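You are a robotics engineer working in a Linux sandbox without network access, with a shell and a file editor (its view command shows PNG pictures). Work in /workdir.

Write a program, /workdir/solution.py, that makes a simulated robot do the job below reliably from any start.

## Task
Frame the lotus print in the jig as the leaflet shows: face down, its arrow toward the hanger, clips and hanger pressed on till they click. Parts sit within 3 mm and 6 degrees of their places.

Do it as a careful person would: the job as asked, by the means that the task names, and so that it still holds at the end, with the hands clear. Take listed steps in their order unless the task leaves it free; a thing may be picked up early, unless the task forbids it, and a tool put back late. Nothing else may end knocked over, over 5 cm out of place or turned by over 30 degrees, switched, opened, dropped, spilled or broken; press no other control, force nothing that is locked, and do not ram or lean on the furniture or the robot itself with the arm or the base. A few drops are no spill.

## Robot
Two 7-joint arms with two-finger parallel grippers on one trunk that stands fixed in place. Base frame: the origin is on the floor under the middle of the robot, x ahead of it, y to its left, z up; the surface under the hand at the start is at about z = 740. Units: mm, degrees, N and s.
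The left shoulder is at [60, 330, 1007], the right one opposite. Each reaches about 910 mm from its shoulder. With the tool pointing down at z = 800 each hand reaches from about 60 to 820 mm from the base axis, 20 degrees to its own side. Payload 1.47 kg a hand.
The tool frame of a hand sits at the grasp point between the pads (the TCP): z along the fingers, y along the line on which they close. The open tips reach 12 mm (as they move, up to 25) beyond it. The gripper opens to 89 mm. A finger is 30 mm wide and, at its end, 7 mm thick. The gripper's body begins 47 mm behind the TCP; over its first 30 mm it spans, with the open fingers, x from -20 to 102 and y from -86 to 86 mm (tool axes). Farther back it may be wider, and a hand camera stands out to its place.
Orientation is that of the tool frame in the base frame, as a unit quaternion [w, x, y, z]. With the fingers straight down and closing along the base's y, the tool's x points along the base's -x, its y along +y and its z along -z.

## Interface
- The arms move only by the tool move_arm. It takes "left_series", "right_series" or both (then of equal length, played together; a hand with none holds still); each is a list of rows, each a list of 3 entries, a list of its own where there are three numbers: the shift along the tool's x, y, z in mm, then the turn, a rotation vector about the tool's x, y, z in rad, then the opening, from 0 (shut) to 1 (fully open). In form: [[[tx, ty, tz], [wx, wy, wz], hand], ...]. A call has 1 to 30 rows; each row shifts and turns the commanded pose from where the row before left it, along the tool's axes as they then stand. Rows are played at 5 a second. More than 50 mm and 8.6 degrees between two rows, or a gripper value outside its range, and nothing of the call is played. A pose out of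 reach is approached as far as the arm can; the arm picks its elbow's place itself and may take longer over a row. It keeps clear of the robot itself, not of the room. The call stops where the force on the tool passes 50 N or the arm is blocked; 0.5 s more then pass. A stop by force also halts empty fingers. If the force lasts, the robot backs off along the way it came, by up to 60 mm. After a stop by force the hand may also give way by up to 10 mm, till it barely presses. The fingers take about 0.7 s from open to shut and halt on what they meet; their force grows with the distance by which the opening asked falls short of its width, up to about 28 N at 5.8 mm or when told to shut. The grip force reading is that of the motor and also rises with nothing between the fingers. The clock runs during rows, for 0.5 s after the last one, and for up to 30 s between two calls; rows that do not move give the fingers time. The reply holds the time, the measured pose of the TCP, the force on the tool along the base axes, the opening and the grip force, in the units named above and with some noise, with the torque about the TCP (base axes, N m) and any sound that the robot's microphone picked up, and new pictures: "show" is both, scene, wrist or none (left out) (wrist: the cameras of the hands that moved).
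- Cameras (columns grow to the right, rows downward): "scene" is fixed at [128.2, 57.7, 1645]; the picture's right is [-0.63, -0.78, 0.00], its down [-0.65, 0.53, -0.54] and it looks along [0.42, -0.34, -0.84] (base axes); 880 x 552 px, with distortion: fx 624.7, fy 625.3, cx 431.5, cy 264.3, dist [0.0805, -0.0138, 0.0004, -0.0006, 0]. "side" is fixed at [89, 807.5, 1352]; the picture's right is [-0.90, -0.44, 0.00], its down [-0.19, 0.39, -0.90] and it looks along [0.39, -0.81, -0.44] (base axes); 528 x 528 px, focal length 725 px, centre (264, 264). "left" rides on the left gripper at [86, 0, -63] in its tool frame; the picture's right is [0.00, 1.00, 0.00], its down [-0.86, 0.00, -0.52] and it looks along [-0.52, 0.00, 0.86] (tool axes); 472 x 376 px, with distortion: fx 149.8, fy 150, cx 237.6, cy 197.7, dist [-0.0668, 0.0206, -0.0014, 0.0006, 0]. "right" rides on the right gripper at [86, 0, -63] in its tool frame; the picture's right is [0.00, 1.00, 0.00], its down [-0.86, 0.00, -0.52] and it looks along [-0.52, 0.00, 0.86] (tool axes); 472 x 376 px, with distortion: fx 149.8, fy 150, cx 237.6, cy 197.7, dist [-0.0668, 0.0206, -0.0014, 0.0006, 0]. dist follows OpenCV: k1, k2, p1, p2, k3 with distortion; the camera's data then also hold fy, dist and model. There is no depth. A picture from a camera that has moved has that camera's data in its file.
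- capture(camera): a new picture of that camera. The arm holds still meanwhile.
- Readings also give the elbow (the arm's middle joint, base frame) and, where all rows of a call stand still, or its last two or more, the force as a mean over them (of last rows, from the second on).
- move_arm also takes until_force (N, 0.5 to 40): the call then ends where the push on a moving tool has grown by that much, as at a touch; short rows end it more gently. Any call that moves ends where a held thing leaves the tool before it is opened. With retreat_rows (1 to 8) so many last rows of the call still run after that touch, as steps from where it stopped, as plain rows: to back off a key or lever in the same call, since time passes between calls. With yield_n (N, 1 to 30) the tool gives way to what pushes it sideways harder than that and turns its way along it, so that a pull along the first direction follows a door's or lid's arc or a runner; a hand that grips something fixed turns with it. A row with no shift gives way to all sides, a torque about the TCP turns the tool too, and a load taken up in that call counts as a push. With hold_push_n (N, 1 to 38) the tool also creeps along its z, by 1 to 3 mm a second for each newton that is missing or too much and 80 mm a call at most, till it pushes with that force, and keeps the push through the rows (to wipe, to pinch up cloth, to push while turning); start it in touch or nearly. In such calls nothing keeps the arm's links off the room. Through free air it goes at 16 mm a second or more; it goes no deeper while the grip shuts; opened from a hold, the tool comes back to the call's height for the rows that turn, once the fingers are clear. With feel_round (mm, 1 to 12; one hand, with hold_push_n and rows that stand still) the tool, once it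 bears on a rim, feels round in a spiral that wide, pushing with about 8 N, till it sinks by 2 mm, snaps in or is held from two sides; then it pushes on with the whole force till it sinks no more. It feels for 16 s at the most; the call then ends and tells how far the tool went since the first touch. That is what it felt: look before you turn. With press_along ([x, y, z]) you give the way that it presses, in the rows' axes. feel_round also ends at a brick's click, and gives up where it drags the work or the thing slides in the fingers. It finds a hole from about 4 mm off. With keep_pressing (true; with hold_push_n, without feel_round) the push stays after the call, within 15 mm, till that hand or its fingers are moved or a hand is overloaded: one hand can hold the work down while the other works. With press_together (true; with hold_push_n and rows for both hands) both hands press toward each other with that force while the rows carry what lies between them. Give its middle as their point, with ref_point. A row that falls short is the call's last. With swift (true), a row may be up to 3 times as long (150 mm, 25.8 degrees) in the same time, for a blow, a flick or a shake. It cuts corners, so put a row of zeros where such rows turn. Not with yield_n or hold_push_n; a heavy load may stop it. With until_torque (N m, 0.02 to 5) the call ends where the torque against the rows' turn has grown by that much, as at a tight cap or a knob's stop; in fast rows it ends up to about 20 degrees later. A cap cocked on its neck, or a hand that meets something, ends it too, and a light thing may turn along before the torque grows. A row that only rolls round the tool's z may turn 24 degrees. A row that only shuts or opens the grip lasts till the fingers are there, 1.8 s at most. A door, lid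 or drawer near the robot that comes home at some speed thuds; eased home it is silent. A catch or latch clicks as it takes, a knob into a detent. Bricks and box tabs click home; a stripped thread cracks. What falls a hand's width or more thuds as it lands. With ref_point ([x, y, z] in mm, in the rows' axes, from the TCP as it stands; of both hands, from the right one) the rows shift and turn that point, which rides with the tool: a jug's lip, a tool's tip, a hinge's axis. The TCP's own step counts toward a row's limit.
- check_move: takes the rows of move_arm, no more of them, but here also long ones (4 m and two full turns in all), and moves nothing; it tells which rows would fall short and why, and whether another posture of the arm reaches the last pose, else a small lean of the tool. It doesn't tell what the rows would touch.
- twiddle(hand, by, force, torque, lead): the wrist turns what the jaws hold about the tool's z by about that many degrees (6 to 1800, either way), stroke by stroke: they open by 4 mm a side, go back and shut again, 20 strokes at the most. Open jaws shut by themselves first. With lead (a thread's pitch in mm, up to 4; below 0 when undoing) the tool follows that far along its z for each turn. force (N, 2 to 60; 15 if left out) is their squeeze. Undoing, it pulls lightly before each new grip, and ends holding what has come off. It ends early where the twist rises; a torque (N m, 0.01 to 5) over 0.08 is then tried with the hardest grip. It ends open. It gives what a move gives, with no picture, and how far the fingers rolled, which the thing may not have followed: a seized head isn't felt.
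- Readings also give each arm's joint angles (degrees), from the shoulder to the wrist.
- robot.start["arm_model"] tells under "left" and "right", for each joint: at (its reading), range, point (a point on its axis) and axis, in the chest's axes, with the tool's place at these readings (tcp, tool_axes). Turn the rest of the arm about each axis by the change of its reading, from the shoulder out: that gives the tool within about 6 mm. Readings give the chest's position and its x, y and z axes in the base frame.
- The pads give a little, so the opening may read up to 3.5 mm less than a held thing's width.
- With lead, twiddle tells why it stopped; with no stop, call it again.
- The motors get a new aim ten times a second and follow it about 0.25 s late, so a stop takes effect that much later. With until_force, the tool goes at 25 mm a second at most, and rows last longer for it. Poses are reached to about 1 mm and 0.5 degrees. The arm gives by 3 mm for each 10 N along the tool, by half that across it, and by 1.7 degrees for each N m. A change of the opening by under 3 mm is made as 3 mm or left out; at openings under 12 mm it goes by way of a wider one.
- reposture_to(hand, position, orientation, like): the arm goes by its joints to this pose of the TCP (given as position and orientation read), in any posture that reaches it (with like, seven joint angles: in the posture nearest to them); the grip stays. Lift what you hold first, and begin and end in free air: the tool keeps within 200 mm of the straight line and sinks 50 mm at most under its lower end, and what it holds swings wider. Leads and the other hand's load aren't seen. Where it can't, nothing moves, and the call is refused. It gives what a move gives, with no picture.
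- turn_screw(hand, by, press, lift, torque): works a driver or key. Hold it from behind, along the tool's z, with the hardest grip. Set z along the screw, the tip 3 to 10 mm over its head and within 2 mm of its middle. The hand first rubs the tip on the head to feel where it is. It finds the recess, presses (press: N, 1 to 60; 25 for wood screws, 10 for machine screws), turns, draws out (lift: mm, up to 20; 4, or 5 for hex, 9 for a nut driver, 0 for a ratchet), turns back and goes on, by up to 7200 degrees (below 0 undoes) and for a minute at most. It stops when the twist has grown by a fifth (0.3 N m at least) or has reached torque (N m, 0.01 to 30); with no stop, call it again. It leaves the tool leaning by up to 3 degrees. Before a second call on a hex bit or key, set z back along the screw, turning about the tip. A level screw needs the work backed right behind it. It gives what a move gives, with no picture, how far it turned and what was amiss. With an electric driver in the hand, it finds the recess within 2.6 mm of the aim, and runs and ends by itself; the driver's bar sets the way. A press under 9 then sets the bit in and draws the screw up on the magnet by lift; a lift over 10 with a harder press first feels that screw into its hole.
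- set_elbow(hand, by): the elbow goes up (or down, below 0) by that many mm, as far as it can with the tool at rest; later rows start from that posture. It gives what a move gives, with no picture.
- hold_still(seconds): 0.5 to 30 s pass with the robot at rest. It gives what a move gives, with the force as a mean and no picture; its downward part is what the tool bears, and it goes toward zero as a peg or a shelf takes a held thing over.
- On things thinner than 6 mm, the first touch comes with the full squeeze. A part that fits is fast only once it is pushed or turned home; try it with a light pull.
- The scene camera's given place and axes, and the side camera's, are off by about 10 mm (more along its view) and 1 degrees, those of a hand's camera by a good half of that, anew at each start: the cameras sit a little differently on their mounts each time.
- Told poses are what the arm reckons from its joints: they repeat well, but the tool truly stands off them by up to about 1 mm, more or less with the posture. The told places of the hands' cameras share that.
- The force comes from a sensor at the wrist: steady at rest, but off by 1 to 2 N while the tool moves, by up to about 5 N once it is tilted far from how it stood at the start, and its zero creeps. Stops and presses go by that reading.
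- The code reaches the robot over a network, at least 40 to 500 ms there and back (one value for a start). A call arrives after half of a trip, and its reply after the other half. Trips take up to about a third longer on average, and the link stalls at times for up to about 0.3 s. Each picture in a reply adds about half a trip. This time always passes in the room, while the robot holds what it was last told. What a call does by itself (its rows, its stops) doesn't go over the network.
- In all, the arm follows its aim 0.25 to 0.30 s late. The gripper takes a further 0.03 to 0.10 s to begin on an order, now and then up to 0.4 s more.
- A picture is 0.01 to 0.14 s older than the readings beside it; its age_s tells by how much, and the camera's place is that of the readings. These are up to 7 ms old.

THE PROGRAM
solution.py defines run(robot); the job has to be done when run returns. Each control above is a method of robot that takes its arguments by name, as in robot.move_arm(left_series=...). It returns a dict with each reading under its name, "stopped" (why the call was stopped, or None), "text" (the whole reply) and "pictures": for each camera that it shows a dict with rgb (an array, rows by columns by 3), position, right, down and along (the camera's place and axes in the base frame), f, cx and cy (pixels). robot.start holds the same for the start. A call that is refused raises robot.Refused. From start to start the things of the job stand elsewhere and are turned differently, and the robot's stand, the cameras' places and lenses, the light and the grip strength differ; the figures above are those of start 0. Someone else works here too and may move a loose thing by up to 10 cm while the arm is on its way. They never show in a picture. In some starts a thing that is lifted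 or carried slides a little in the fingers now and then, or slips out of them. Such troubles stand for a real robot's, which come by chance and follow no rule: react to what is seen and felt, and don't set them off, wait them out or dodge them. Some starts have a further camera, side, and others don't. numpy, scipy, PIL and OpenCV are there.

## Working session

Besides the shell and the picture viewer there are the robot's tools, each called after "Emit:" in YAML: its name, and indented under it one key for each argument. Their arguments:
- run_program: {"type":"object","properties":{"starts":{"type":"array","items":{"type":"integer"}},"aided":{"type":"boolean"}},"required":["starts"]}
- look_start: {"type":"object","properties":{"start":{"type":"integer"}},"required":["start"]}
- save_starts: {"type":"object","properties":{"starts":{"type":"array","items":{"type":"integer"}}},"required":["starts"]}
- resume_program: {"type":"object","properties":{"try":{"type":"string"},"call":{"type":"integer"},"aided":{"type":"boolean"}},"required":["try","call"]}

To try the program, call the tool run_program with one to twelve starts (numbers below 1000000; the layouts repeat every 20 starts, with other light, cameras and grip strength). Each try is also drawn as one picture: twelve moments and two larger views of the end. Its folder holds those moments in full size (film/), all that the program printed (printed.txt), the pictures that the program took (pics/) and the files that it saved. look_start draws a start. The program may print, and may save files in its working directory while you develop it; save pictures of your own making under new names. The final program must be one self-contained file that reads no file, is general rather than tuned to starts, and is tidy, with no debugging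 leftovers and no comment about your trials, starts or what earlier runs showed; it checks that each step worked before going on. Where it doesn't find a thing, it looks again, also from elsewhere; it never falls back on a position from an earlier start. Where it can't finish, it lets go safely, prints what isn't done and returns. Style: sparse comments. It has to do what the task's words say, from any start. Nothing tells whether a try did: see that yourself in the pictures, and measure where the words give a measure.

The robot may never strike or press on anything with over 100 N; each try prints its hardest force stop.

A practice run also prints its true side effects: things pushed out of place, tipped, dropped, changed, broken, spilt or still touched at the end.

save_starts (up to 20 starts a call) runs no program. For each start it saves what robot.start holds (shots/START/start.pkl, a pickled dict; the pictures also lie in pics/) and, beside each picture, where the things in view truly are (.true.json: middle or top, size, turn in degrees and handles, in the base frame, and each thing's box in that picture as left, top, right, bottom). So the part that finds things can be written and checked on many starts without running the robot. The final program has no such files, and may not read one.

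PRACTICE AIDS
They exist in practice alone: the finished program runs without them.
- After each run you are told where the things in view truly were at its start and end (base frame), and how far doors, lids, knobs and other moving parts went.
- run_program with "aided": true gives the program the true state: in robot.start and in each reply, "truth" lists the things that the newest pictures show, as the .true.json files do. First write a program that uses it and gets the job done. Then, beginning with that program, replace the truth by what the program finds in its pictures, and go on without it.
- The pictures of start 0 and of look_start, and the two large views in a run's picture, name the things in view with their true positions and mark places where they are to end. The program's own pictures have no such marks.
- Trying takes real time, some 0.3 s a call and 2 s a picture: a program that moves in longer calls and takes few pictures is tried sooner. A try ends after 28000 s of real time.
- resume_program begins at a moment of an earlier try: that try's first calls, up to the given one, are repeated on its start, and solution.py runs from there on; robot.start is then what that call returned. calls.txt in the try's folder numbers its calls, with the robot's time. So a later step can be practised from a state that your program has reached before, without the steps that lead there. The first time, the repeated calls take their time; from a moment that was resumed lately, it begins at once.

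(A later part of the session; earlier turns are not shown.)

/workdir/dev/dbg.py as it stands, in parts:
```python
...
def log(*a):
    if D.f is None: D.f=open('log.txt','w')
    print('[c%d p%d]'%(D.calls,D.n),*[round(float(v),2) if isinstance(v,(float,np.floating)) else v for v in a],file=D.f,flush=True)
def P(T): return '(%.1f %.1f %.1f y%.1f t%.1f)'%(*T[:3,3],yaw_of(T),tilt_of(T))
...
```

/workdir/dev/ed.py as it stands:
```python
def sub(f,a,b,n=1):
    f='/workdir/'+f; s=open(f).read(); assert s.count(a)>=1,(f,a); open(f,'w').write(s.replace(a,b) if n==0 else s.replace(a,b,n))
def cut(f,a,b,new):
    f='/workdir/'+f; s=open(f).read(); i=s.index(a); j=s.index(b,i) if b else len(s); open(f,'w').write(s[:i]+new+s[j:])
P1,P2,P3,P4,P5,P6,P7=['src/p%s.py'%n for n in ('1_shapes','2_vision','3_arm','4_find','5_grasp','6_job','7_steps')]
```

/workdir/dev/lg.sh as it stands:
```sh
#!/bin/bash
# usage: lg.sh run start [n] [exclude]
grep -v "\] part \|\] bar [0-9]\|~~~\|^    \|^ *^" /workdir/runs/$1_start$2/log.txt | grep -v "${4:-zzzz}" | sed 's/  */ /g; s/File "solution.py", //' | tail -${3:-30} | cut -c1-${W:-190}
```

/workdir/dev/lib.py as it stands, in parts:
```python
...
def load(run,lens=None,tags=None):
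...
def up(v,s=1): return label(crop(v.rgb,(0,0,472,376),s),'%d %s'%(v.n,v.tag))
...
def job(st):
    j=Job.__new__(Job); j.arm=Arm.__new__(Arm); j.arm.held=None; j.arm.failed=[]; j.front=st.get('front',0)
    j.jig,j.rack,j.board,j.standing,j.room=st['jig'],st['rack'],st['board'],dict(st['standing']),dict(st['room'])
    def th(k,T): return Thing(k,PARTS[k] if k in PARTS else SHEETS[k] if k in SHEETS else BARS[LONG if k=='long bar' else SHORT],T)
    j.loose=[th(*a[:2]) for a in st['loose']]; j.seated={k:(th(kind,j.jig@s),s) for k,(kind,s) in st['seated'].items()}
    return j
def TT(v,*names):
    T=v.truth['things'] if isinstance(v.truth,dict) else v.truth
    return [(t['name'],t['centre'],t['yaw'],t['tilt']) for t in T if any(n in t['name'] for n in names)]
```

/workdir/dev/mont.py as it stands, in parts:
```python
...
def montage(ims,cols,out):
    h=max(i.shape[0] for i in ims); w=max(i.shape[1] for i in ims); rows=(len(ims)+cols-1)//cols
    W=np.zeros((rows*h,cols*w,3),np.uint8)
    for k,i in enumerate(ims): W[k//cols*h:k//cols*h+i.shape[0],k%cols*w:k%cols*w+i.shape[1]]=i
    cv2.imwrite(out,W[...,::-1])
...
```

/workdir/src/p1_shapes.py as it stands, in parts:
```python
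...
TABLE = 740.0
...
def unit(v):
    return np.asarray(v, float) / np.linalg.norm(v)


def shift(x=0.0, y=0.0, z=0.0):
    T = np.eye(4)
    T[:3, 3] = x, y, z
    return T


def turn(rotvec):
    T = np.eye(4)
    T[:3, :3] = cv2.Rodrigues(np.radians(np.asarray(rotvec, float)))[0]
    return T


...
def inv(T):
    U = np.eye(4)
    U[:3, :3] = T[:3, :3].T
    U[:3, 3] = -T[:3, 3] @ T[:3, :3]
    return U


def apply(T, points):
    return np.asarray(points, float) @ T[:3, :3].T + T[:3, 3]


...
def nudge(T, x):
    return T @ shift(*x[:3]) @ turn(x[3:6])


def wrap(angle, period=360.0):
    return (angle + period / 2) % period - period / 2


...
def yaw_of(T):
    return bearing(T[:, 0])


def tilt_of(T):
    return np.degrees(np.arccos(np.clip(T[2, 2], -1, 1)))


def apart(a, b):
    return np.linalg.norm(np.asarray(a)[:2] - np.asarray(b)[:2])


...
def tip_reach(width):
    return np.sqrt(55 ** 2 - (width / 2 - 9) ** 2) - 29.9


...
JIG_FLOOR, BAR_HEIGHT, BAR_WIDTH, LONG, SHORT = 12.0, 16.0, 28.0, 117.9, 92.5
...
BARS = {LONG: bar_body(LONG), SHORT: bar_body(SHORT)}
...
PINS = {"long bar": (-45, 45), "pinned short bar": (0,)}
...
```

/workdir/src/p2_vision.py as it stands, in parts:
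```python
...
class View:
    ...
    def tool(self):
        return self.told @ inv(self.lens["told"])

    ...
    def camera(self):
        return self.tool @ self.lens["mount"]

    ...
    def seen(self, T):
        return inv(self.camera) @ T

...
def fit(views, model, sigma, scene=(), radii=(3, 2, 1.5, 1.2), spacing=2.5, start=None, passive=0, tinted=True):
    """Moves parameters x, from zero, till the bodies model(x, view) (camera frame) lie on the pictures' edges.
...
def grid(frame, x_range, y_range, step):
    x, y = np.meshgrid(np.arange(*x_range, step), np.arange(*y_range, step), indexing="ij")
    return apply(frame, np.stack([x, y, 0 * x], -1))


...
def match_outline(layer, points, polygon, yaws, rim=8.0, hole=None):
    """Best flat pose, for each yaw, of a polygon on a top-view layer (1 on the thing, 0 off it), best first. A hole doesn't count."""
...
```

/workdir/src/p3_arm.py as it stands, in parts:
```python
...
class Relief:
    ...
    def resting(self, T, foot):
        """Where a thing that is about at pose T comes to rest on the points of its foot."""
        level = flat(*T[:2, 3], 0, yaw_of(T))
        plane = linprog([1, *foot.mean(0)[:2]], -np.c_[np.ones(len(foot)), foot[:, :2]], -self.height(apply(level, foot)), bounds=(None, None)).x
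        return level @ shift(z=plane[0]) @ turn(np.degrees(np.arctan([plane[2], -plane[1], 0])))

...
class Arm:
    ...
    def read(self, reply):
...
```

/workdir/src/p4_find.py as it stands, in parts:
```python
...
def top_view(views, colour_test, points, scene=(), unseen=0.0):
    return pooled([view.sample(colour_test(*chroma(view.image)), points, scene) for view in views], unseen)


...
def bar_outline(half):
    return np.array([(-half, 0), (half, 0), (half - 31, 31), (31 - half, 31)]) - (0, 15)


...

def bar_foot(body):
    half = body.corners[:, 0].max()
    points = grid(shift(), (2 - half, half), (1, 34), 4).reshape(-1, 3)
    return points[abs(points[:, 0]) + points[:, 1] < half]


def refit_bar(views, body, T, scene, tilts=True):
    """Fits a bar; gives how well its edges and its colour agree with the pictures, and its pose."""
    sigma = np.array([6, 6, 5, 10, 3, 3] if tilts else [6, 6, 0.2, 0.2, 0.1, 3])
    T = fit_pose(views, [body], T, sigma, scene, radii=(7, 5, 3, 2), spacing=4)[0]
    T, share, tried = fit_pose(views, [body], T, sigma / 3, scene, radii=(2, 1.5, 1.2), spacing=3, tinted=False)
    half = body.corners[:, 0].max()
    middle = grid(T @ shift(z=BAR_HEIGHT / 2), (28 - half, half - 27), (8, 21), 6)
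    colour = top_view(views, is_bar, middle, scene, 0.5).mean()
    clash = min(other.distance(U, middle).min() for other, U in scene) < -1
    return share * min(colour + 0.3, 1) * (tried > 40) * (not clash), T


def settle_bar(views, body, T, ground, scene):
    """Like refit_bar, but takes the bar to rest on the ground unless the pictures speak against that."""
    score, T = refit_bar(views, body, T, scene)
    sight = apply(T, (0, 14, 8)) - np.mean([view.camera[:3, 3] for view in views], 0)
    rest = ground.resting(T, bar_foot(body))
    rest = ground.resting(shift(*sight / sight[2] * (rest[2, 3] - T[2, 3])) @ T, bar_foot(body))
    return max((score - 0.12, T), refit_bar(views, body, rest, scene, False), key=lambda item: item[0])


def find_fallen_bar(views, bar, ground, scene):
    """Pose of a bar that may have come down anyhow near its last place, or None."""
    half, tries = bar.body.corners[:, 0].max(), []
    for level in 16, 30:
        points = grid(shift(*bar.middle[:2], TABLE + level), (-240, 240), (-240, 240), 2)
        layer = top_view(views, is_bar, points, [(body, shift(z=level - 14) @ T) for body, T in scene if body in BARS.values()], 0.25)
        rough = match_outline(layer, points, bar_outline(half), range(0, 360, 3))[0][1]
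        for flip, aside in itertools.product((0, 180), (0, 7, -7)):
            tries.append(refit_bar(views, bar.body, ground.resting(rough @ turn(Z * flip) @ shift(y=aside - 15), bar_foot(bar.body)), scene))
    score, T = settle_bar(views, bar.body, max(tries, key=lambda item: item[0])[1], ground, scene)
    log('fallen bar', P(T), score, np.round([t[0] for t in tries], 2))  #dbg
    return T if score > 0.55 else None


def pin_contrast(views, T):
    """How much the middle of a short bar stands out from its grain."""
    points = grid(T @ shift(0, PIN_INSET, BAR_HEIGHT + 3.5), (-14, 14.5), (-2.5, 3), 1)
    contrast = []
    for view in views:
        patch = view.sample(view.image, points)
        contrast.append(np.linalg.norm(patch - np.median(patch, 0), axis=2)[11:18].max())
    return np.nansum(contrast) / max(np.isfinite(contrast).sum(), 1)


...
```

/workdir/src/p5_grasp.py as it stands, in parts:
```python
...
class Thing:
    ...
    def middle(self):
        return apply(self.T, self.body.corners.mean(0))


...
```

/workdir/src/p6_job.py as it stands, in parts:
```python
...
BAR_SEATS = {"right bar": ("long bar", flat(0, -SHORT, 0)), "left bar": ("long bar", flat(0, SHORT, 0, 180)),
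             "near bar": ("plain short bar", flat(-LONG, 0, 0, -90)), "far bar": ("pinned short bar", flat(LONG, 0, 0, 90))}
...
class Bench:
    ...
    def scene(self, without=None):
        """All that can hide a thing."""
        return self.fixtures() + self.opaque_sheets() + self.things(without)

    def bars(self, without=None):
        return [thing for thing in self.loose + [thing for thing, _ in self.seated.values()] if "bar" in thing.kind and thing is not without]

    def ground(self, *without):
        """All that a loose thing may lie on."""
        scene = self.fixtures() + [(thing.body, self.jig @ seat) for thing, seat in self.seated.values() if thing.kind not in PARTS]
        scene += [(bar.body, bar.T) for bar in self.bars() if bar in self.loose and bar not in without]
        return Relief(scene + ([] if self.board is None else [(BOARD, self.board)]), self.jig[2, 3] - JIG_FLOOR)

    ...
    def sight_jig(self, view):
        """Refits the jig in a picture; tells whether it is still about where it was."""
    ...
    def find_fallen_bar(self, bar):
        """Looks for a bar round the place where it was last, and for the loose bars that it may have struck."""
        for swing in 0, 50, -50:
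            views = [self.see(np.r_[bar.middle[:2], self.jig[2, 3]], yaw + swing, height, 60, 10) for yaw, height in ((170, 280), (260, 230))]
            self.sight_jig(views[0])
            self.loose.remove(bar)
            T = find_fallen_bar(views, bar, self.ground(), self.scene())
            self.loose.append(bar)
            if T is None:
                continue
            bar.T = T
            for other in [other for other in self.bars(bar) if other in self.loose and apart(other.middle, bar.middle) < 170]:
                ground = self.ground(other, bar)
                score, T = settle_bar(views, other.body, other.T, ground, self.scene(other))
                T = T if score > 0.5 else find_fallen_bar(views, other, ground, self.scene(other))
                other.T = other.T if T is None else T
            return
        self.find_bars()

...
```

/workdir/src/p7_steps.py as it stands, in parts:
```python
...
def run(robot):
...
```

```bash
cd /workdir && sed -n 261,392p src/p7_steps.py
```

```text
        for _ in range(7):
            part = self.choose(kind, grips)
            self.inspect(part)
            grip = next(grips(part), None)
            if grip is None:
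                continue
            log('pinch', part.kind, P(part.T), grip[2:], np.round(yaw_and_lean(grip.tool)[0]), yaw_and_lean(grip.tool)[1], grip.in_hand[:3, 3])  #dbg
            view = arm.travel(grip.tool @ shift(z=-30), self.relief(), grip.opening, look=True)
            if view.shows(part.middle, self.scene(part)):
                evidence, area = Patch(view, part.kind, part.middle, self.scene(part)).evidence(part.T)
                log('last look', part.kind, evidence / (area + 1), area)  #dbg
                if evidence < 0.1 * area:
                    raise Lost(part)
            arm.take(part, grip)
            arm.move(arm.pose @ shift(z=-30), 12, 0)
            if grip.direct:
                return part
            self.set_down()
        raise Trouble(f"no {kind} comes to lie so that it can be gripped")

    def aim_part(self, seat):
        """Shows the camera the held part over its seat; gives that seat, as seen, and the tool pose that has the part in it."""
        arm, part = self.arm, self.arm.held
        key = part.kind == "key"
        mark = shift(z=6 if key else -7)
        for _ in range(2):
            poses = self.seat_poses(part, part.in_hand, seat, self.relief())
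            if not poses:
                break
            around = apply(self.jig @ seat @ mark, 1.2 * POCKET.corners if key else np.c_[disc(0, 0, 5.5, 8), np.full(8, 3)])
            for back, height in (0, 26), (7, 26), (7, 33), (14, 33), (20, 40):
                T = shift(*height * Z - back * unit(poses[0][:3, 0] * (1, 1, 0))) @ poses[0]
                if in_sight(apply(T, MOUNT[:3, 3]), around, [(part.body, T @ part.in_hand)]):
                    break
            view = arm.travel(T, self.relief(), look=True)
            if not self.sight_held(view, [1.5, 0.4, 0.01, 0.01, 0.01, 0.3], spacing=1.5):
                break
            if key:
                found = find_pocket(view, self.jig @ seat @ mark, self.things())
            else:
                found = find_pin(view, apply(self.jig @ seat, mark[:3, 3]), [(part.body, part.T)])
                found = None if found is None else flat(*found, yaw_of(self.jig @ seat))
            if found is not None:
                log('seat', part.kind, back, height, (inv(self.jig @ seat) @ found @ inv(mark))[:3, 3], yaw_of(inv(self.jig @ seat) @ found))  #dbg
                goals = [found @ inv(mark) @ turn(Z * flip) @ inv(part.in_hand) for flip in (0, 180)]
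                return inv(self.jig) @ found @ inv(mark), min(goals, key=lambda T: np.linalg.norm(rotvec_of(inv(arm.pose) @ T)))
            self.find_jig()
        return None, None

    def feel_in(self, goal):
        """Dabs the held part down round a tool pose till it sinks into its pocket or onto its pin; tells whether it did."""
        arm, part = self.arm, self.arm.held
        key = part.kind == "key"
        rim, sunk = (11.6, 3.5) if key else (4.5, 2.3)
        sight = apply(goal, MOUNT[:3, 3]) - apply(goal, part.in_hand[:3, 3])
        level, slant = flat(*goal[:3, 3], bearing(sight)), np.hypot(*sight[:2]) / sight[2]
        arm.move(shift(z=rim + 9) @ goal, 10, 2)
        arm.zero = arm.force  #dbg
        top, dabs = rim, []
        for _ in range(20):
            # What is lower in the hand than it was taken to be is also farther from the camera.
            slid = np.array([0.85 * slant * (top - rim), 0])
            spot = likeliest_spot(np.mean(self.offsets[key], 0) + slid, dabs, top - sunk)
            T = shift(*level[:3, :2] @ spot) @ goal
            arm.touch(shift(z=top + 2.5) @ T, shift(z=top - rim - 1) @ T, force=4.5, step=1.2)
            dabs.append(apply(inv(level), arm.pose[:3, 3]))
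            log('dab', part.kind, spot, dabs[-1], arm.force - arm.zero, arm.reply['right_moment'])  #dbg
            if dabs[-1][2] < top - sunk:
                self.offsets[key].append(dabs[-1][:2] - slid)
                log('entered', part.kind, len(dabs), dabs[-1], top, slant, yaw_and_lean(goal))  #dbg
                return True
            top = max(dab[2] for dab in dabs[-4:])
            arm.rise(top + 3 - dabs[-1][2], settle=0)
        return False

    def sight_part(self, part, seat):
        """Measures a part that should be in its seat, from two sides; gives its pose in the seat's axes, or None."""
        along = yaw_of(self.jig @ seat)
        views = [self.see(apply(self.jig @ seat, part_middle(part.kind)), yaw, 105, 25, 10)
                 for yaw in sorted((along + 45 + 90 * np.arange(4)) % 360, key=lambda yaw: abs(yaw - 180))[:2]]
        fits = [fit_pose(views, [part.body], self.jig @ seat @ turn(Z * yaw), [1.5, 1.5, 0.5, 0.3, 0.3, 6], self.scene(part), spacing=1.5) for yaw in (0, 8, -8, 18, -18)]
        T, share, _ = max(fits, key=lambda item: item[1])
        log('seated', part.kind, (inv(self.jig @ seat) @ T)[:3, 3], rotvec_of(inv(self.jig @ seat) @ T), share, _, [(round(yaw_of(inv(self.jig @ seat) @ f[0]), 1), round(f[1], 2)) for f in fits])  #dbg
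        return inv(self.jig @ seat) @ T if share > 0.45 else None

    def twist(self, part, seat, angle):
        """Turns a clip or the hanger on its pin."""
        arm = self.arm
        yaw = min(yaw_of(self.jig @ seat) + 180 * np.arange(2), key=lambda yaw: strain(hand(apply(self.jig, seat[:3, 3]), yaw)) + abs(wrap(yaw - 180)) / 900)
        T = hand(apply(self.jig @ seat, (0, 0, tip_reach(14) - 2)), yaw)
        arm.travel(shift(z=22) @ T, self.relief(), 26)
        arm.reach(T)
        arm.jaws(0)
        arm.play(line(arm.pose, arm.pose @ turn(Z * -angle), degrees=3), 1)
        log('twisted', angle, arm.width, arm.force, arm.reply['right_moment'])  #dbg
        arm.jaws(26)
        arm.rise(25, 12, settle=0)

    def start_part(self, kind, seat):
        """Gets a part into its pocket or onto its pin and lets it go; gives the part and its seat as seen."""
        arm = self.arm
        part = arm.held or self.fetch(kind, seat)
        for _ in range(2):
            seen, goal = self.aim_part(seat)
            if goal is not None and self.feel_in(goal):
                arm.release(7)
                arm.rise(25, 10, settle=0)
                part.T = self.jig @ seen
                return part, seen
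        self.set_down()
        raise Trouble(f"the {kind} does not find its place")

    def align(self, part, seat):
        """Turns a clip or the hanger on its pin till it points the right way; once pressed on, it turns no more."""
        for limit in 2, 2.5, 3, 4:
            T = self.sight_part(part, seat)
            if T is None or np.linalg.norm(T[:3, 3] - Z) > 3:
                raise Lost(part, "is not on its pin")
            if abs(yaw_of(T)) < limit:
                return
            self.twist(part, seat, -yaw_of(T))
        raise Lost(part, "does not turn on its pin")

    def seat_part(self, name):
        arm, (kind, seat) = self.arm, PART_SEATS[name]
        arm.clicked, seen = False, seat
        part = next((part for part in self.loose if part.kind == kind and np.linalg.norm((part.T - self.jig @ seat)[:3, 3]) < 3.5), None)
        if part is None or arm.held:
            part, seen = self.start_part(kind, seat)
        if kind != "key" and not arm.clicked:
            self.align(part, seen)
```

```bash
cd /workdir/dev; cat > t71.py <<'E'
from lib import *
from multiprocessing import Pool
import lib
lib.log=lambda *a:0
def one(run):
    out=[]
    for v in load(run):
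        st=v.state
        if not st or not st['held'] or 'bar' not in st['held'][0] or 'hover' not in st['stack']: continue
        j=job(st); kind,T,ih=st['held']; held=Thing(kind,BARS[LONG if kind=='long bar' else SHORT],T); held.in_hand=ih; held.grip=28
        j.loose=[t for t in j.loose if not np.allclose(t.T,T)]; j.sight_jig(v)
        pads=shift(z=tip_reach(28)-5)
        H=lambda x: nudge(pads,x)@inv(pads)@ih
        m=lambda x,view:[(held.body,view.seen(view.tool@H(x)))]
        o=dict(radii=(6,4,3,2,1.5,1.2),tinted=False)
        x0,s0,_=fit([v],m,[3,.7,.3,.1,.1,.7],j.scene(),**o)
        R=[fit([v],m,[4,.7,2,.3,8,.5],j.scene(),start=[0,0,0,0,p,0],**o) for p in (0,7,-7,14,-14)]
        x1,s1,_=max(R,key=lambda r:r[1][0])
        def err(x):
            U=v.tool@H(x); c=apply(U,(0,17,10.5 if kind in PINS else 8)); q=min(TT(v,'bar'),key=lambda q:apart(q[1],c))
            return '%s y%.1f t%.0f/%d'%((c-q[1]).round(0),wrap(yaw_of(U)-q[2]),tilt_of(U),q[3])
        out.append('%s %2d %s %.2f %s | %.2f %s %s'%(run[9:],v.n,kind[:3],s0[0],err(x0),s1[0],x1.round(1),err(x1)))
    return out
for o in Pool(8).map(one,['019_start%d'%s for s in (41,42,45,48,49,51,52,55,56,57)]): print(*o,sep='\n')
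E
python3 t71.py 2>&1 | sed 's/  */ /g; s/\. / /g'
```

```text
41 14 lon 0.84 [-1 0 1.] y0.2 t0/1 | 0.81 [-0.4 -0 -0.5 -0.2 0.1 0.1] [-1 0 1.] y0.2 t0/1
41 20 lon 0.93 [ 0 -0 0.] y0.1 t0/0 | 0.92 [ 0.1 -0.2 -0.5 -0.2 -0.3 0.2] [ 0 -0 0.] y0.1 t0/0
41 26 pla 0.80 [-0 0 0.] y0.1 t0/2 | 0.88 [-0.8 0 -1.4 -0 0.7 0.3] [-0 0 1.] y-0.1 t1/2
41 32 pin 0.96 [1 1 1.] y-0.2 t0/0 | 0.96 [-0.8 -0.1 0.1 0.1 0.3 0.1] [1 1 1.] y-0.2 t0/0
42 11 lon 0.82 [-0 0 1.] y-0.2 t0/1 | 0.82 [ 0.1 -0 -0.4 -0.2 -0.2 0.1] [-0 0 1.] y-0.2 t0/1
42 17 lon 0.89 [-1 -0 1.] y0.5 t0/0 | 0.92 [-0.3 -0.2 -0.5 -0 -0.4 -0.1] [-1 -0 1.] y0.5 t0/0
45 11 lon 0.81 [-0 -0 0.] y-0.2 t0/1 | 0.82 [-0.7 0.5 1.7 -0.1 4 -0.5] [-1 -1 -3.] y0.3 t3/1
45 17 lon 0.70 [-0 -0 3.] y-0.2 t0/8 | 0.74 [-0.7 0.6 1 -0.2 -0 0.3] [ 0 -0 3.] y-0.2 t0/8
45 18 lon 0.63 [-1 -1 4.] y0.2 t0/6 | 0.76 [-0.6 -0.3 1.9 0.1 1.1 -0.2] [-0 -1 2.] y0.1 t1/6
45 19 lon 0.63 [-2 -1 4.] y-0.0 t0/5 | 0.77 [ 1.2 -0.3 1.3 0.1 1.4 0.1] [-0 -0 2.] y-0.3 t1/5
45 20 lon 0.73 [-1 0 3.] y-0.3 t1/3 | 0.82 [ 0.8 -0.5 1.9 0 0.8 0.2] [-1 0 1.] y-0.3 t1/3
45 21 lon 0.73 [ 0 -0 3.] y-0.1 t0/1 | 0.84 [ 0.4 -0.3 2.3 -0.1 0.9 -0.1] [ 0 -0 1.] y-0.1 t1/1
45 30 pla 0.85 [-0 -1 0.] y-0.0 t0/1 | 0.90 [-0.4 -0.2 -1.4 0.1 -0.3 0.2] [-0 -1 1.] y-0.0 t0/1
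45 33 pin 0.83 [ 0 -1 1.] y0.1 t0/1 | 0.84 [-0.7 -0 -0.8 0.1 0.1 -0.1] [ 0 -1 1.] y0.2 t0/1
48 22 lon 0.84 [-1 -1 1.] y-0.4 t0/0 | 0.81 [-0.9 0.1 -0.1 0 -0.5 -0.3] [-1 -1 1.] y-0.5 t1/0
48 31 lon 0.86 [-1 0 1.] y-0.2 t0/0 | 0.87 [ 0.1 -0.2 -0.4 0.1 -0.3 0.2] [-1 0 1.] y-0.2 t1/0
48 37 pla 0.83 [-0 -0 -1.] y-0.0 t0/1 | 0.85 [ 0.4 -0.1 -0.3 0 0.7 -0 ] [ 0 -0 -0.] y0.0 t0/1
48 40 pin 0.82 [-1 0 -0.] y-0.4 t0/0 | 0.84 [ 0.4 -0.2 -0.3 -0 0.1 0 ] [-1 0 0.] y-0.4 t0/0
49 17 lon 0.90 [-2 1 0.] y0.3 t0/1 | 0.91 [-0 0.1 -0.1 -0.1 -0.4 -0.1] [-2 1 -0.] y0.2 t1/1
49 23 lon 0.82 [-1 1 1.] y0.1 t0/1 | 0.84 [ 0.2 -0.1 -0.5 -0.1 -0.3 -0.1] [-1 1 1.] y0.1 t0/1
49 32 pla 0.90 [-1 1 1.] y0.1 t0/0 | 0.88 [ 0.3 0 0.1 0 0.3 -0.1] [-1 1 1.] y0.1 t0/0
49 35 pin 0.85 [-2 0 0.] y-0.3 t0/0 | 0.89 [ 0.7 -0.1 -0.5 0 0.3 0 ] [-2 0 1.] y-0.2 t0/0
51 17 lon 0.87 [1 0 1.] y0.4 t0/0 | 0.86 [ 0.1 0 0.4 0.1 -0.4 -0.2] [1 0 1.] y0.3 t0/0
51 18 lon 0.88 [0 1 1.] y0.3 t9/10 | 0.90 [ 0 -0 0.3 0.3 -0.6 -0.2] [1 1 1.] y0.2 t9/10
51 19 lon 0.82 [0 0 1.] y0.3 t0/1 | 0.84 [-0.4 0.1 -0.1 0 -0.3 -0.3] [0 0 1.] y0.3 t0/1
51 22 lon 0.75 [0 1 0.] y0.4 t0/0 | 0.82 [ 0 -0.2 -0.9 -0.2 -0.3 -0.1] [0 1 0.] y0.4 t0/0
51 25 pla 0.66 [ 1 -1 3.] y-0.1 t0/1 | 0.89 [-0.2 -0.1 3.2 -0.1 -0.8 -0.1] [ 0 -0 1.] y0.0 t1/1
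51 26 pla 0.71 [0 0 2.] y0.1 t0/0 | 0.94 [ 0.8 -0.5 2.6 -0 0.1 -0.2] [-0 1 0.] y0.2 t0/0
51 54 pin 0.54 [-0 2 7.] y0.5 t0/0 | 0.82 [-1.4 -0.3 7 -0 0.3 0.2] [1 1 0.] y0.4 t0/0
51 55 pin 0.51 [-1 2 7.] y0.2 t0/0 | 0.81 [ 1.7 -1.4 6.7 0 0.5 -0 ] [1 1 1.] y0.0 t1/0
51 56 pin 0.52 [-0 3 7.] y-0.4 t0/0 | 0.79 [ 1.6 -1.3 6.6 0 0.4 0.1] [1 1 0.] y-0.4 t0/0
52 14 lon 0.88 [-1 0 0.] y0.0 t1/1 | 0.93 [-0.1 0 0.2 0.1 -0.6 0.2] [-1 0 0.] y-0.0 t1/1
52 23 lon 0.80 [-1 1 1.] y-0.0 t0/0 | 0.81 [ 0.3 -0.2 -0.5 -0 -0.4 0.2] [-1 1 1.] y0.0 t0/0
52 32 pla 0.93 [-1 0 1.] y0.2 t0/1 | 0.93 [ 1.6 -0.1 -0.6 -0.1 0.3 -0.2] [-1 0 1.] y0.1 t0/1
52 38 pin 0.95 [-1 2 0.] y0.1 t0/0 | 0.93 [ 0 -0.1 -0 -0 -0.1 -0 ] [-1 2 0.] y0.1 t0/0
55 20 lon 0.91 [-2 0 0.] y-0.2 t0/1 | 0.90 [-0.4 0.1 0.4 -0.1 -0.5 0 ] [-1 0 -0.] y-0.3 t1/1
55 23 lon 0.90 [-1 0 1.] y-0.1 t0/1 | 0.91 [ 0.8 0.1 -0.2 -0.1 0.1 -0.1] [-1 0 1.] y-0.0 t0/1
56 17 lon 0.92 [0 1 1.] y-0.1 t0/1 | 0.94 [-0.3 -0.1 -0.1 0 0.1 0.1] [0 1 1.] y-0.1 t0/1
56 23 lon 0.88 [0 2 0.] y0.2 t0/0 | 0.89 [-0 -0.1 -0.5 -0.1 -0.1 0 ] [0 2 0.] y0.2 t0/0
57 11 lon 0.88 [-1 1 1.] y-0.3 t0/0 | 0.89 [-0.1 0 -0.1 -0 -0.1 0.1] [-1 1 1.] y-0.3 t0/0
57 14 lon 0.49 [-3 -3 9.] y3.1 t1/8 | 0.94 [-0.1 -0.1 1.6 -0 8.1 -0.1] [-1 1 1.] y0.3 t8/8
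57 15 lon 0.56 [-2 1 9.] y0.3 t0/11 | 0.79 [ 1.9 0.9 0.3 -0.1 6 -0.9] [-1 -1 4.] y0.8 t6/11
57 16 lon 0.47 [-1 0 9.] y-0.8 t0/12 | 0.60 [ 1.7 0.6 -1.5 -0 4.5 1.5] [0 1 7.] y-1.7 t4/12
57 17 lon 0.60 [-0 1 9.] y-0.8 t0/10 | 0.67 [ 2.5 -0.7 -1.3 -0.1 4.4 1.6] [2 2 7.] y-1.6 t4/10
57 21 lon 0.78 [-0 1 1.] y-0.1 t0/1 | 0.81 [ 0.9 -0.2 -0.7 -0.1 -0.5 0.2] [-0 1 1.] y-0.0 t1/1
57 24 pla 0.96 [-0 1 1.] y0.4 t0/0 | 0.95 [-0 0 -0.3 0 -0 -0 ] [-0 1 1.] y0.4 t0/0
57 33 pin 0.81 [-0 -0 1.] y-0.2 t0/1 | 0.85 [ 0.6 -0 0 -0.1 0 0.1] [-0 -0 1.] y-0.2 t0/1
```

```bash
cd /workdir/dev; sed -i 's/\[4,.7,2,.3,8,.5\]/[4,1,4,5,8,.5]/; s/for p in (0,7,-7,14,-14)/for p in (0,8,-8)/; s/(41,42,45,48,49,51,52,55,56,57)/(45,51,57,41,48)/' t71.py; python3 t71.py 2>&1 | sed 's/  */ /g; s/\. / /g'; cd ..;  for s in 51 55; do echo == $s; W=150 dev/lg.sh 019 $s 400 | grep "TRUTH\|DROPPED\|fallen\|take\|Lost\|Trouble\|free\|shove\|again" | tail -42 | head -30; done
```

```text
45 11 lon 0.81 [-0 -0 0.] y-0.2 t0/1 | 0.83 [-0.2 0.2 -0.7 1.7 -0.8 0.1] [-0 -0 1.] y-0.3 t2/1
45 17 lon 0.70 [-0 -0 3.] y-0.2 t0/8 | 0.78 [-0.8 0.2 3.5 -7.2 -1.1 0.1] [0 0 1.] y-0.1 t7/8
45 18 lon 0.63 [-1 -1 4.] y0.2 t0/6 | 0.79 [-0.6 -0.3 1.4 0.7 0.8 -0.2] [-0 -1 3.] y0.1 t1/6
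45 19 lon 0.63 [-2 -1 4.] y-0.0 t0/5 | 0.73 [ 0.7 -0.3 1.6 -0 1.4 0.1] [-1 -0 2.] y-0.3 t1/5
45 20 lon 0.73 [-1 0 3.] y-0.3 t1/3 | 0.84 [ 1.1 -0.6 2.6 -1 0.4 0.1] [-0 0 1.] y-0.2 t2/3
45 21 lon 0.73 [ 0 -0 3.] y-0.1 t0/1 | 0.84 [ 0.6 -0.4 2.2 -1 0.1 -0.1] [ 0 -0 1.] y-0.0 t1/1
45 30 pla 0.85 [-0 -1 0.] y-0.0 t0/1 | 0.88 [-0.5 -0.1 -1.7 0.8 -0.1 0.2] [-0 -1 1.] y-0.1 t1/1
45 33 pin 0.83 [ 0 -1 1.] y0.1 t0/1 | 0.82 [-0.6 -0 -0.5 0.9 -0.1 -0.1] [ 1 -1 0.] y0.2 t1/1
51 17 lon 0.87 [1 0 1.] y0.4 t0/0 | 0.87 [ 0.2 0 0.5 0.4 -0.4 -0.2] [1 0 1.] y0.3 t1/0
51 18 lon 0.88 [0 1 1.] y0.3 t9/10 | 0.89 [ 0 0 0.4 0.8 -0.6 -0.2] [1 1 1.] y0.2 t9/10
51 19 lon 0.82 [0 0 1.] y0.3 t0/1 | 0.84 [-0.4 0.1 -0.1 0.1 -0.3 -0.3] [0 0 1.] y0.3 t0/1
51 22 lon 0.75 [0 1 0.] y0.4 t0/0 | 0.83 [ 0 -0.4 -0.3 -1.5 -0.5 0 ] [0 1 0.] y0.5 t2/0
51 25 pla 0.66 [ 1 -1 3.] y-0.1 t0/1 | 0.92 [ 0 -0.1 3.5 -1.1 -1.1 -0.1] [0 0 1.] y0.1 t1/1
51 26 pla 0.71 [0 0 2.] y0.1 t0/0 | 0.90 [ 0.8 -0.5 2.7 -0.3 0 -0.2] [-0 1 0.] y0.2 t0/0
51 54 pin 0.54 [-0 2 7.] y0.5 t0/0 | 0.81 [-1 -0.3 7.4 -1.1 -0.2 0.1] [ 1 0 -0.] y0.5 t1/0
51 55 pin 0.51 [-1 2 7.] y0.2 t0/0 | 0.83 [ 1.3 -1.3 6.4 1.2 1.2 0.1] [1 1 1.] y-0.1 t2/0
51 56 pin 0.52 [-0 3 7.] y-0.4 t0/0 | 0.82 [ 2 -1.4 7.3 -2.4 -0.4 -0 ] [ 1 1 -0.] y-0.3 t2/0
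57 11 lon 0.88 [-1 1 1.] y-0.3 t0/0 | 0.90 [-0.1 0 -0.1 -0 -0.1 0.1] [-1 1 1.] y-0.3 t0/0
57 14 lon 0.49 [-3 -3 9.] y3.1 t1/8 | 0.93 [-0.1 -0.1 1.5 0.1 8.2 -0.1] [-1 1 1.] y0.3 t8/8
57 15 lon 0.56 [-2 1 9.] y0.3 t0/11 | 0.95 [ 1.2 -0.7 2.2 -7.8 6.8 1 ] [-1 0 3.] y0.7 t10/11
57 16 lon 0.47 [-1 0 9.] y-0.8 t0/12 | 0.75 [ 1.2 -0.3 0 -4.3 4.3 2.4] [-1 2 6.] y-1.7 t6/12
57 17 lon 0.60 [-0 1 9.] y-0.8 t0/10 | 0.71 [ 0.9 1.2 1 3 5.5 -0.6] [ 0 -0 4.] y-0.1 t6/10
57 21 lon 0.78 [-0 1 1.] y-0.1 t0/1 | 0.82 [ 0.9 -0.3 -0.6 -0.5 -0.6 0.2] [-0 1 1.] y-0.0 t1/1
57 24 pla 0.96 [-0 1 1.] y0.4 t0/0 | 0.96 [-0 0 -0.2 0.4 -0.1 -0 ] [-0 1 0.] y0.4 t1/0
57 33 pin 0.81 [-0 -0 1.] y-0.2 t0/1 | 0.83 [ 0.1 -0.1 -0.2 -1 0.4 0.1] [-0 -1 1.] y-0.2 t1/1
41 14 lon 0.84 [-1 0 1.] y0.2 t0/1 | 0.85 [-0.8 -0.1 -1 -1.4 0.3 0.1] [-1 0 1.] y0.2 t1/1
41 20 lon 0.93 [ 0 -0 0.] y0.1 t0/0 | 0.93 [ 0.1 -0.2 -0.3 -0.9 -0.4 0.2] [ 0 -0 0.] y0.1 t1/0
41 26 pla 0.80 [-0 0 0.] y0.1 t0/2 | 0.90 [-0.9 -0.1 -0.6 -2.3 0.1 0.2] [-0 0 -0.] y0.1 t2/2
41 32 pin 0.96 [1 1 1.] y-0.2 t0/0 | 0.95 [-0.8 -0 0 0.4 0.4 0.1] [1 1 1.] y-0.2 t1/0
48 22 lon 0.84 [-1 -1 1.] y-0.4 t0/0 | 0.85 [ -1.6 -0.9 -6.8 -11.1 2.1 -0.6] [-2 -0 7.] y0.1 t11/0
48 31 lon 0.86 [-1 0 1.] y-0.2 t0/0 | 0.89 [-0.1 -0 -3.7 4.5 0.9 0.2] [-1 0 4.] y-0.2 t4/0
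48 37 pla 0.83 [-0 -0 -1.] y-0.0 t0/1 | 0.84 [ 0.4 -0.1 -0.2 0.2 0.6 -0 ] [ 0 -0 -0.] y0.0 t1/1
48 40 pin 0.82 [-1 0 -0.] y-0.4 t0/0 | 0.88 [ 0.8 -0.4 -1.5 -2.8 0.9 -0.1] [-1 1 1.] y-0.2 t3/0
== 51
[c87 p31] fallen bar (584.9 114.8 745.6 y7.1 t0.1) 0.95 [0.96 0.96 0.96 0.61 0.66 0.65 0.96 0.96 0.95 0.61 0.42 0.64]
[c87 p31] TRUTH ('pinned short frame bar', [583.0, 132.0, 756.0], 7.0, 0) mine [583. 132. 755.] 7 0
[c88 p32] bar again [-0.14 0.3 -0.02] [-0.27 0.02 -0.08] 0.9
[c90 p32] take pinned short bar 28.0 28.1 [0.26 0.41 0.09] [ 0.7 -0.1 -0.4]
[c91 p32] DROPPED pinned short bar 16 19 (585.8 -179.3 789.2 y90.2 t0.4)
<run_path>.Lost: the pinned short bar was dropped
[c94 p34] fallen bar (587.0 -181.6 767.9 y90.4 t0.1) 0.45 [0.5 0.57 0.56 0.32 0.47 0.42 0.59 0.55 0.53 0.43 0.4 0.4 ]
[c96 p36] fallen bar (585.1 -179.6 769.7 y88.9 t20.7) 0.66 [0.67 0.67 0.69 0.42 0.48 0. 0.64 0.67 0.73 0.46 0.6 0.5 ]
[c96 p36] TRUTH ('pinned short frame bar', [568.0, -179.0, 762.0], 90.0, 0) mine [ 566. -179. 772.] 89 21
[c97 p37] bar again [-0.6 0.93 -0.11] [-0.55 -0. -1.21] 0.62
[c99 p37] take pinned short bar 28.0 0.0 [ 0.02 -0.03 0.03] [ 0.7 -0.2 0.2]
 line 712, in take
<run_path>.Lost: the pinned short bar was missed by the fingers
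[c103 p39] fallen bar (589.4 -177.9 759.8 y90.7 t14.0) 0.57 [0.56 0.59 0.62 0.45 0.37 0.49 0.56 0.59 0.62 0.45 0.37 0.49]
[c103 p39] TRUTH ('pinned short frame bar', [572.0, -178.0, 762.0], 90.0, 0) mine [ 571. -178. 764.] 91 14
[c104 p40] bar again [-0.75 -1.12 0.29] [ 0.33 -0.01 -0.51] 0.52
[c106 p40] take pinned short bar 28.0 0.0 [-0.94 1.71 3.26] [-5.8 0.1 7.4]
 line 712, in take
<run_path>.Lost: the pinned short bar was missed by the fingers
[c110 p42] fallen bar (600.5 -175.9 760.8 y90.9 t4.7) 0.46 [0.63 0.54 0.65 0.49 0.42 0.48 0.64 0.42 0.7 0.47 0.48 0.35]
[c112 p44] fallen bar (600.8 -165.6 765.3 y90.6 t21.8) 0.59 [0.64 0.64 0.54 0.41 0.41 0.37 0.63 0.67 0.51 0.4 0.43 0.34]
[c112 p44] TRUTH ('pinned short frame bar', [583.0, -177.0, 762.0], 90.0, 0) mine [ 582. -166. 767.] 91 22
[c113 p45] bar again [ 1.04 -0.17 0.09] [-0.24 0.01 -0.11] 0.62
[c115 p45] take pinned short bar 28.0 0.0 [ 0.24 -1.19 1.93] [-0.2 -0.1 -0.1]
 line 712, in take
<run_path>.Lost: the pinned short bar was missed by the fingers
[c117 p46] bar again [-0.37 -4.57 -0.02] [0.03 0.01 3.11] 0.19
<run_path>.Lost: the pinned short bar is not where it was
[c120 p48] fallen bar (608.7 -164.7 759.7 y89.1 t0.0) 0.59 [0.63 0.61 0.61 0.46 0. 0.46 0.63 0.61 0.61 0.46 0. 0.46]
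[c120 p48] TRUTH ('pinned short frame bar', [591.0, -177.0, 762.0], 90.0, 0) mine [ 592. -164. 769.] 89 0
== 55
<run_path>.Lost: the long bar lies where it cannot be gripped
[c84 p37] fallen bar (572.6 -43.9 756.5 y178.7 t1.5) 0.67 [0.78 0.83 0.85 0.68 0.7 0.72 0.85 0.82 0.83 0.63 0.64 0.57]
[c84 p37] TRUTH ('long frame bar', [572.0, -63.0, 750.0], -1.0, 163) mine [572. -61. 765.] 179 1
[c85 p38] bar again [2.54 1.09 0.21] [ 0.21 -0.01 -0.1 ] 0.69
[c87 p38] take long bar 28.0 0.0 [ 0.49 0.31 -0.3 ] [ 0. -0.1 0.4]
 line 712, in take
<run_path>.Lost: the long bar was missed by the fingers
[c91 p40] fallen bar (573.7 -33.9 771.4 y177.9 t42.4) 0.55 [0. 0. 0.8 0.54 0.67 0.63 0.81 0.65 0.81 0.61 0.51 0.53]
[c93 p42] fallen bar (566.1 -41.9 766.7 y-177.3 t29.1) 0.66 [0. 0.72 0.66 0.5 0.67 0.72 0.72 0.72 0.76 0.65 0.64 0.64]
[c93 p42] TRUTH ('long frame bar', [575.0, -53.0, 750.0], -1.0, 163) mine [567. -61. 766.] -177 29
[c94 p43] bar again [ 0.81 -4.49 -0. ] [ 0.09 0.02 -2.81] 0.46
[c96 p43] take long bar 28.0 4.4 [-1.21 0.73 2.49] [-0.3 -2.6 3.7]
 line 712, in take
<run_path>.Lost: the long bar was missed by the fingers
[c98 p44] bar again [1.1 2.6 0.1] [0.03 0.04 0.98] 0.68
[c100 p44] take long bar 28.0 4.8 [-0.78 2.95 1.56] [-0.7 0.7 3.8]
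 line 712, in take
<run_path>.Lost: the long bar was missed by the fingers
[c104 p46] fallen bar (576.9 -41.8 748.3 y178.0 t32.8) 0.71 [0.82 0.78 0.82 0.71 0.67 0.64 0.81 0.81 0.77 0.65 0.64 0.64]
[c104 p46] TRUTH ('long frame bar', [576.0, -58.0, 750.0], -2.0, 163) mine [577. -51. 765.] 178 33
[c105 p47] bar again [3.97 0.71 0. ] [-0.04 -0. -1.46] 0.74
[c107 p47] take long bar 28.0 0.0 [0.07 0.4 0.03] [-0.1 -0.3 -0.1]
 line 712, in take
<run_path>.Lost: the long bar was missed by the fingers
[c111 p49] fallen bar (576.1 -41.2 747.2 y177.3 t33.5) 0.67 [0.74 0.8 0.76 0.57 0.6 0.66 0.77 0.79 0.8 0.6 0.56 0.71]
[c111 p49] TRUTH ('long frame bar', [576.0, -56.0, 750.0], -3.0, 163) mine [576. -50. 764.] 177 34
[c112 p50] bar again [5.59 0.13 0.05] [0.05 0.01 0.63] 0.63
[c114 p50] take long bar 28.0 0.0 [0.37 0.42 0.28] [-0.1 -0.2 -0.6]
 line 712, in take
<run_path>.Lost: the long bar was missed by the fingers
```

```bash
cd /workdir/dev; cat > t72.py <<'E'
from lib import *
from multiprocessing import Pool
import lib
def one(a):
    run,n=a; vs=load(run); V=vs[n:n+2]; out=[]
    lib.log=lambda *a: out.append(' '.join(str(x) for x in a))
    j=job(V[0].state); it=iter(V*3); j.see=lambda *a:next(it); j.find_bars=lambda:out.append('FAIL')
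    aim=apply(V[0].camera,(0,0,0))[:2]-60*unit((V[0].tool[:3,0]*(1,1,0)))[:2]*0
    bar=min([b for b in j.bars() if b in j.loose],key=lambda b:apart(b.middle,(V[0].camera[:3,3]+V[1].camera[:3,3])/2-[30,30,0]))
    try: j.find_fallen_bar(bar)
    except StopIteration: pass
    m=apply(bar.T,(0,17,10.5 if bar.kind in PINS else 8)); q=min(TT(V[1],bar.kind.split()[0]),key=lambda q:apart(q[1],m))
    e=m-q[1]; bad=np.linalg.norm(e)>4 or abs(wrap(yaw_of(bar.T)-q[2]))>3 or abs(tilt_of(bar.T)-q[3])>6 or 'FAIL' in out
    return bad,'%s %d %s %s y%.0f t%.0f/%d %s'%(run,n,bar.kind[:3],e.round(0),wrap(yaw_of(bar.T)-q[2]),tilt_of(bar.T),q[3],'FAIL' if 'FAIL' in out else ''),[o for o in out if o.startswith('fallen')][:1]
C=[]
for r in ['018_start%d'%s for s in (21,23,32,37)]+['019_start%d'%s for s in (41,42,45,48,49,51,52,55,56,57)]:
    ns=[v.n for v in load(r) if v.state and 'find_fallen_bar' in v.state['stack'] and 'find_bars' not in v.state['stack']]
    C+=[(r,n) for n in ns[::2]][:12]
R=Pool(os.cpu_count()).map(one,C,1)
for b,s,o in R:
    if b: print(s,*[x[:-1].split(')')[-1][:6] for x in o])
print(sum(r[0] for r in R),len(R))
E
nproc; time python3 t72.py 2>&1 | sed 's/  */ /g; s/\. / /g'
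```

```text
2
019_start41 23 pla [-1 -1 -3.] y0 t0/9 0.705
019_start42 20 pla [-1 -0 4.] y0 t14/0 0.734
019_start42 23 pla [ 1 -1 11.] y-2 t21/0 0.593
019_start42 26 pla [-1 -0 4.] y0 t14/0 0.613
019_start42 29 pla [-2 1 4.] y0 t15/0 FAIL 0.533
019_start42 31 pla [-2 1 4.] y0 t15/0 FAIL 0.497
019_start42 33 pla [-1 -2 9.] y-0 t7/0 0.615
019_start42 37 pla [-7 -0 9.] y-0 t7/0 FAIL 0.505
019_start42 39 pla [-6 4 15.] y-1 t14/0 0.379
019_start42 41 pla [-7 -0 9.] y-0 t7/0 FAIL 0.544
019_start42 50 pla [-1 0 9.] y0 t12/0 0.730
019_start42 53 pla [-3 -6 15.] y-179 t20/0 0.558
019_start45 14 lon [-1 -1 4.] y-1 t13/6 0.613
019_start48 13 lon [-2 -0 1.] y-0 t0/8 0.811
019_start51 32 pin [-2 0 4.] y1 t14/0 0.454
019_start51 34 pin [-2 0 12.] y-1 t21/0 0.656
019_start51 37 pin [-2 -0 4.] y1 t14/0 0.571
019_start51 40 pin [-1 0 5.] y2 t14/0 0.462
019_start51 42 pin [-2 11 7.] y1 t22/0 0.592
019_start51 46 pin [ 1 13 8.] y-1 t0/0 0.590
019_start51 49 pin [ 1 14 8.] y-0 t0/0 FAIL 0.45 
019_start51 51 pin [-0 -1 8.] y-1 t0/0 0.609
019_start55 17 lon [-2 5 9.] y179 t44/163 0.693
019_start55 25 lon [ 1 4 -1.] y179 t10/163 0.762
019_start55 27 lon [1 6 9.] y178 t11/163 0.773
019_start55 31 lon [-3 0 13.] y180 t37/167 0.683
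019_start55 33 lon [-2 4 11.] y179 t27/163 0.718
019_start55 35 lon [ 0 2 17.] y180 t1/163 0.671
019_start55 38 lon [-2 -0 18.] y179 t42/163 0.549
019_start55 44 lon [ 1 8 16.] y180 t33/163 0.710
019_start56 11 lon [ 9 -11 16.] y-0 t0/0 0.811
019_start56 32 pla [ 0 0 13.] y-1 t16/0 0.666
019_start56 35 pla [-2 1 5.] y-0 t21/0 0.612
019_start56 39 pla [-0 0 11.] y-3 t20/0 0.603
019_start56 42 pla [-2 1 4.] y-0 t14/0 0.575
019_start56 45 pla [1 1 7.] y-0 t10/0 0.733
019_start56 48 pla [-2 3 4.] y-0 t14/0 0.625
37 85
real	1m54.938s
user	3m42.966s
sys	0m3.651s
```

```bash
cd /workdir/dev; cat ed.py; cat > e1.py <<'E'
exec(open('ed.py').read())
cut(P4,'def bar_foot(body):','def refit_bar(','''def bar_foot(body, rim=0):
    half = body.corners[:, 0].max()
    points = grid(shift(), (2 - half, half), (1 + rim, 34 - rim), 4).reshape(-1, 3)
    return points[abs(points[:, 0]) + points[:, 1] < half - 3 * rim]


''')
cut(P4,'def settle_bar(','def pin_contrast(','''def settle_bar(views, body, T, ground, scene):
    """Like refit_bar, but takes the bar to rest on the ground, or close beside a step in it, unless the pictures speak against that."""
    score, T = refit_bar(views, body, T, scene)
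    sight = apply(T, (0, 14, 8)) - np.mean([view.camera[:3, 3] for view in views], 0)
    tries = [(score - 0.12, T)]
    for foot in bar_foot(body), bar_foot(body, 5):
        rest = ground.resting(T, foot)
        rest = ground.resting(shift(*sight / sight[2] * (rest[2, 3] - T[2, 3])) @ T, foot)
        tries.append(refit_bar(views, body, rest, scene, False))
    return max(tries, key=lambda item: item[0])


def find_fallen_bar(views, bar, ground, scene, seats=()):
    """Pose of a bar that may have come down anyhow near its last place, or None."""
    half, tries = bar.body.corners[:, 0].max(), []
    for level in 16, 30:
        points = grid(shift(*bar.middle[:2], TABLE + level), (-240, 240), (-240, 240), 2)
        layer = top_view(views, is_bar, points, [(body, shift(z=level - 14) @ T) for body, T in scene if body in BARS.values()], 0.25)
        rough = match_outline(layer, points, bar_outline(half), range(0, 360, 3))[0][1]
        for flip, (aside, rim) in itertools.product((0, 180), ((0, 0), (0, 5), (7, 3), (-7, 3))):
            tries.append(refit_bar(views, bar.body, ground.resting(rough @ turn(Z * flip) @ shift(y=aside - 15), bar_foot(bar.body, rim)), scene))
    best = sorted(tries, key=lambda item: -item[0])[:3]
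    tries = [settle_bar(views, bar.body, T, ground, scene) for _, T in best]
    tries += [refit_bar(views, bar.body, seat, scene, False) for seat in seats if apart(seat[:3, 3], rough[:3, 3]) < 60]
    score, T = max(tries, key=lambda item: item[0])
    log('fallen bar', P(T), score, np.round([t[0] for t in tries], 2))  #dbg
    return T if score > 0.55 else None


''')
sub(P6,"""            T = find_fallen_bar(views, bar, self.ground(), self.scene())
""","""            seats = [self.jig @ seat for name, (kind, seat) in BAR_SEATS.items() if kind == bar.kind and name not in self.seated]
            T = find_fallen_bar(views, bar, self.ground(), self.scene(), seats)
""")
E
python3 e1.py; sed -i "s/x\[:-1\].split(')')\[-1\]\[:6\]/x.split(')')[-1][:5]+x[x.rindex('['):]/" t72.py; time python3 t72.py 2>&1 | sed 's/  */ /g; s/\. / /g'
```

```text
def sub(f,a,b,n=1):
    f='/workdir/'+f; s=open(f).read(); assert s.count(a)>=1,(f,a); open(f,'w').write(s.replace(a,b) if n==0 else s.replace(a,b,n))
def cut(f,a,b,new):
    f='/workdir/'+f; s=open(f).read(); i=s.index(a); j=s.index(b,i) if b else len(s); open(f,'w').write(s[:i]+new+s[j:])
P1,P2,P3,P4,P5,P6,P7=['src/p%s.py'%n for n in ('1_shapes','2_vision','3_arm','4_find','5_grasp','6_job','7_steps')]
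019_start41 23 pla [-1 -1 -3.] y0 t0/9 0.70[0.71 0.71 0.69]
019_start42 50 pla [-1 2 4.] y-0 t5/0 0.85[0.85 0.83 0.83 0.76]
019_start42 53 pla [-3 -2 15.] y-180 t19/0 0.58[0.56 0.59 0.55 0.38]
019_start48 13 lon [-2 -0 1.] y-0 t0/8 0.81[0.82 0.81 0.82 0.03]
019_start51 32 pin [-2 0 4.] y1 t14/0 0.65[0.66 0.64 0.62 0.61]
019_start51 37 pin [ 0 -1 4.] y-1 t4/0 0.73[0.73 0.73 0.74 0.63]
019_start51 42 pin [-2 1 7.] y0 t22/0 0.61[0.55 0.62 0.6 0.36]
019_start51 46 pin [ 1 15 8.] y-1 t0/0 0.60[0.61 0.61 0.59 0.22]
019_start51 49 pin [ 1 10 8.] y-1 t0/0 0.56[0.49 0.56 0.49 0.28]
019_start51 51 pin [-0 -1 8.] y-1 t0/0 0.61[0.61 0.62 0.53 0.3 ]
019_start55 17 lon [-0 1 5.] y179 t27/163 0.75[0.74 0.69 0.75 0.14]
019_start55 25 lon [ 1 4 -2.] y179 t10/163 0.78[0.78 0.76 0.76 0.12]
019_start55 27 lon [-3 4 6.] y179 t0/163 0.83[0.77 0.77 0.84 0.12]
019_start55 31 lon [-0 1 18.] y180 t19/167 0.74[0.72 0.75 0.71]
019_start55 33 lon [0 2 8.] y-180 t17/163 0.75[0.69 0.75 0.76]
019_start55 35 lon [2 2 9.] y-180 t11/163 0.73[0.67 0.74 0.66]
019_start55 38 lon [ 4 -1 16.] y180 t39/163 0.63[0.64 0.63 0.61]
019_start55 44 lon [ 1 8 16.] y180 t33/163 0.71[0.71 0.69 0.69]
019_start56 11 lon [ 9 -11 16.] y-0 t0/0 0.81[0.81 0.67 0.68]
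019_start56 35 pla [ 1 -0 9.] y-1 t6/0 0.79[0.61 0.79 0.57 0.55]
20 85
real	2m27.387s
user	4m45.949s
sys	0m4.170s
```

```bash
cd /workdir/dev; cat > t70.py <<'E'
from lib import *
ims=[]
for r,n,k in ('019_start51',32,'pinned'),('019_start56',11,'long'),('019_start55',17,'long'):
    V=load(r)[n:n+2]; print(r,TT(V[0],'bar'))
    ims+=[up(v,1.5) for v in V]
montage(ims[::2]+ims[1::2],3,'/workdir/v/a.png')
E
python3 t70.py
```

```text
019_start51 [('long frame bar', [467.0, -102.0, 762.0], 180.0, 0), ('pinned short frame bar', [568.0, -179.0, 762.0], 90.0, 0), ('long frame bar', [466.0, -254.0, 762.0], 0.0, 0), ('plain short frame bar', [365.0, -178.0, 760.0], -90.0, 0)]
019_start56 [('long frame bar', [607.0, 146.0, 756.0], -1.0, 0), ('pinned short frame bar', [605.0, 80.0, 756.0], -1.0, 0), ('long frame bar', [607.0, -25.0, 764.0], -1.0, 32), ('plain short frame bar', [603.0, -52.0, 754.0], -1.0, 0)]
019_start55 [('long frame bar', [465.0, 187.0, 756.0], -2.0, 0), ('pinned short frame bar', [541.0, 118.0, 756.0], -2.0, 0), ('long frame bar', [550.0, -65.0, 750.0], 0.0, 163), ('plain short frame bar', [537.0, -14.0, 754.0], -2.0, 0)]
```

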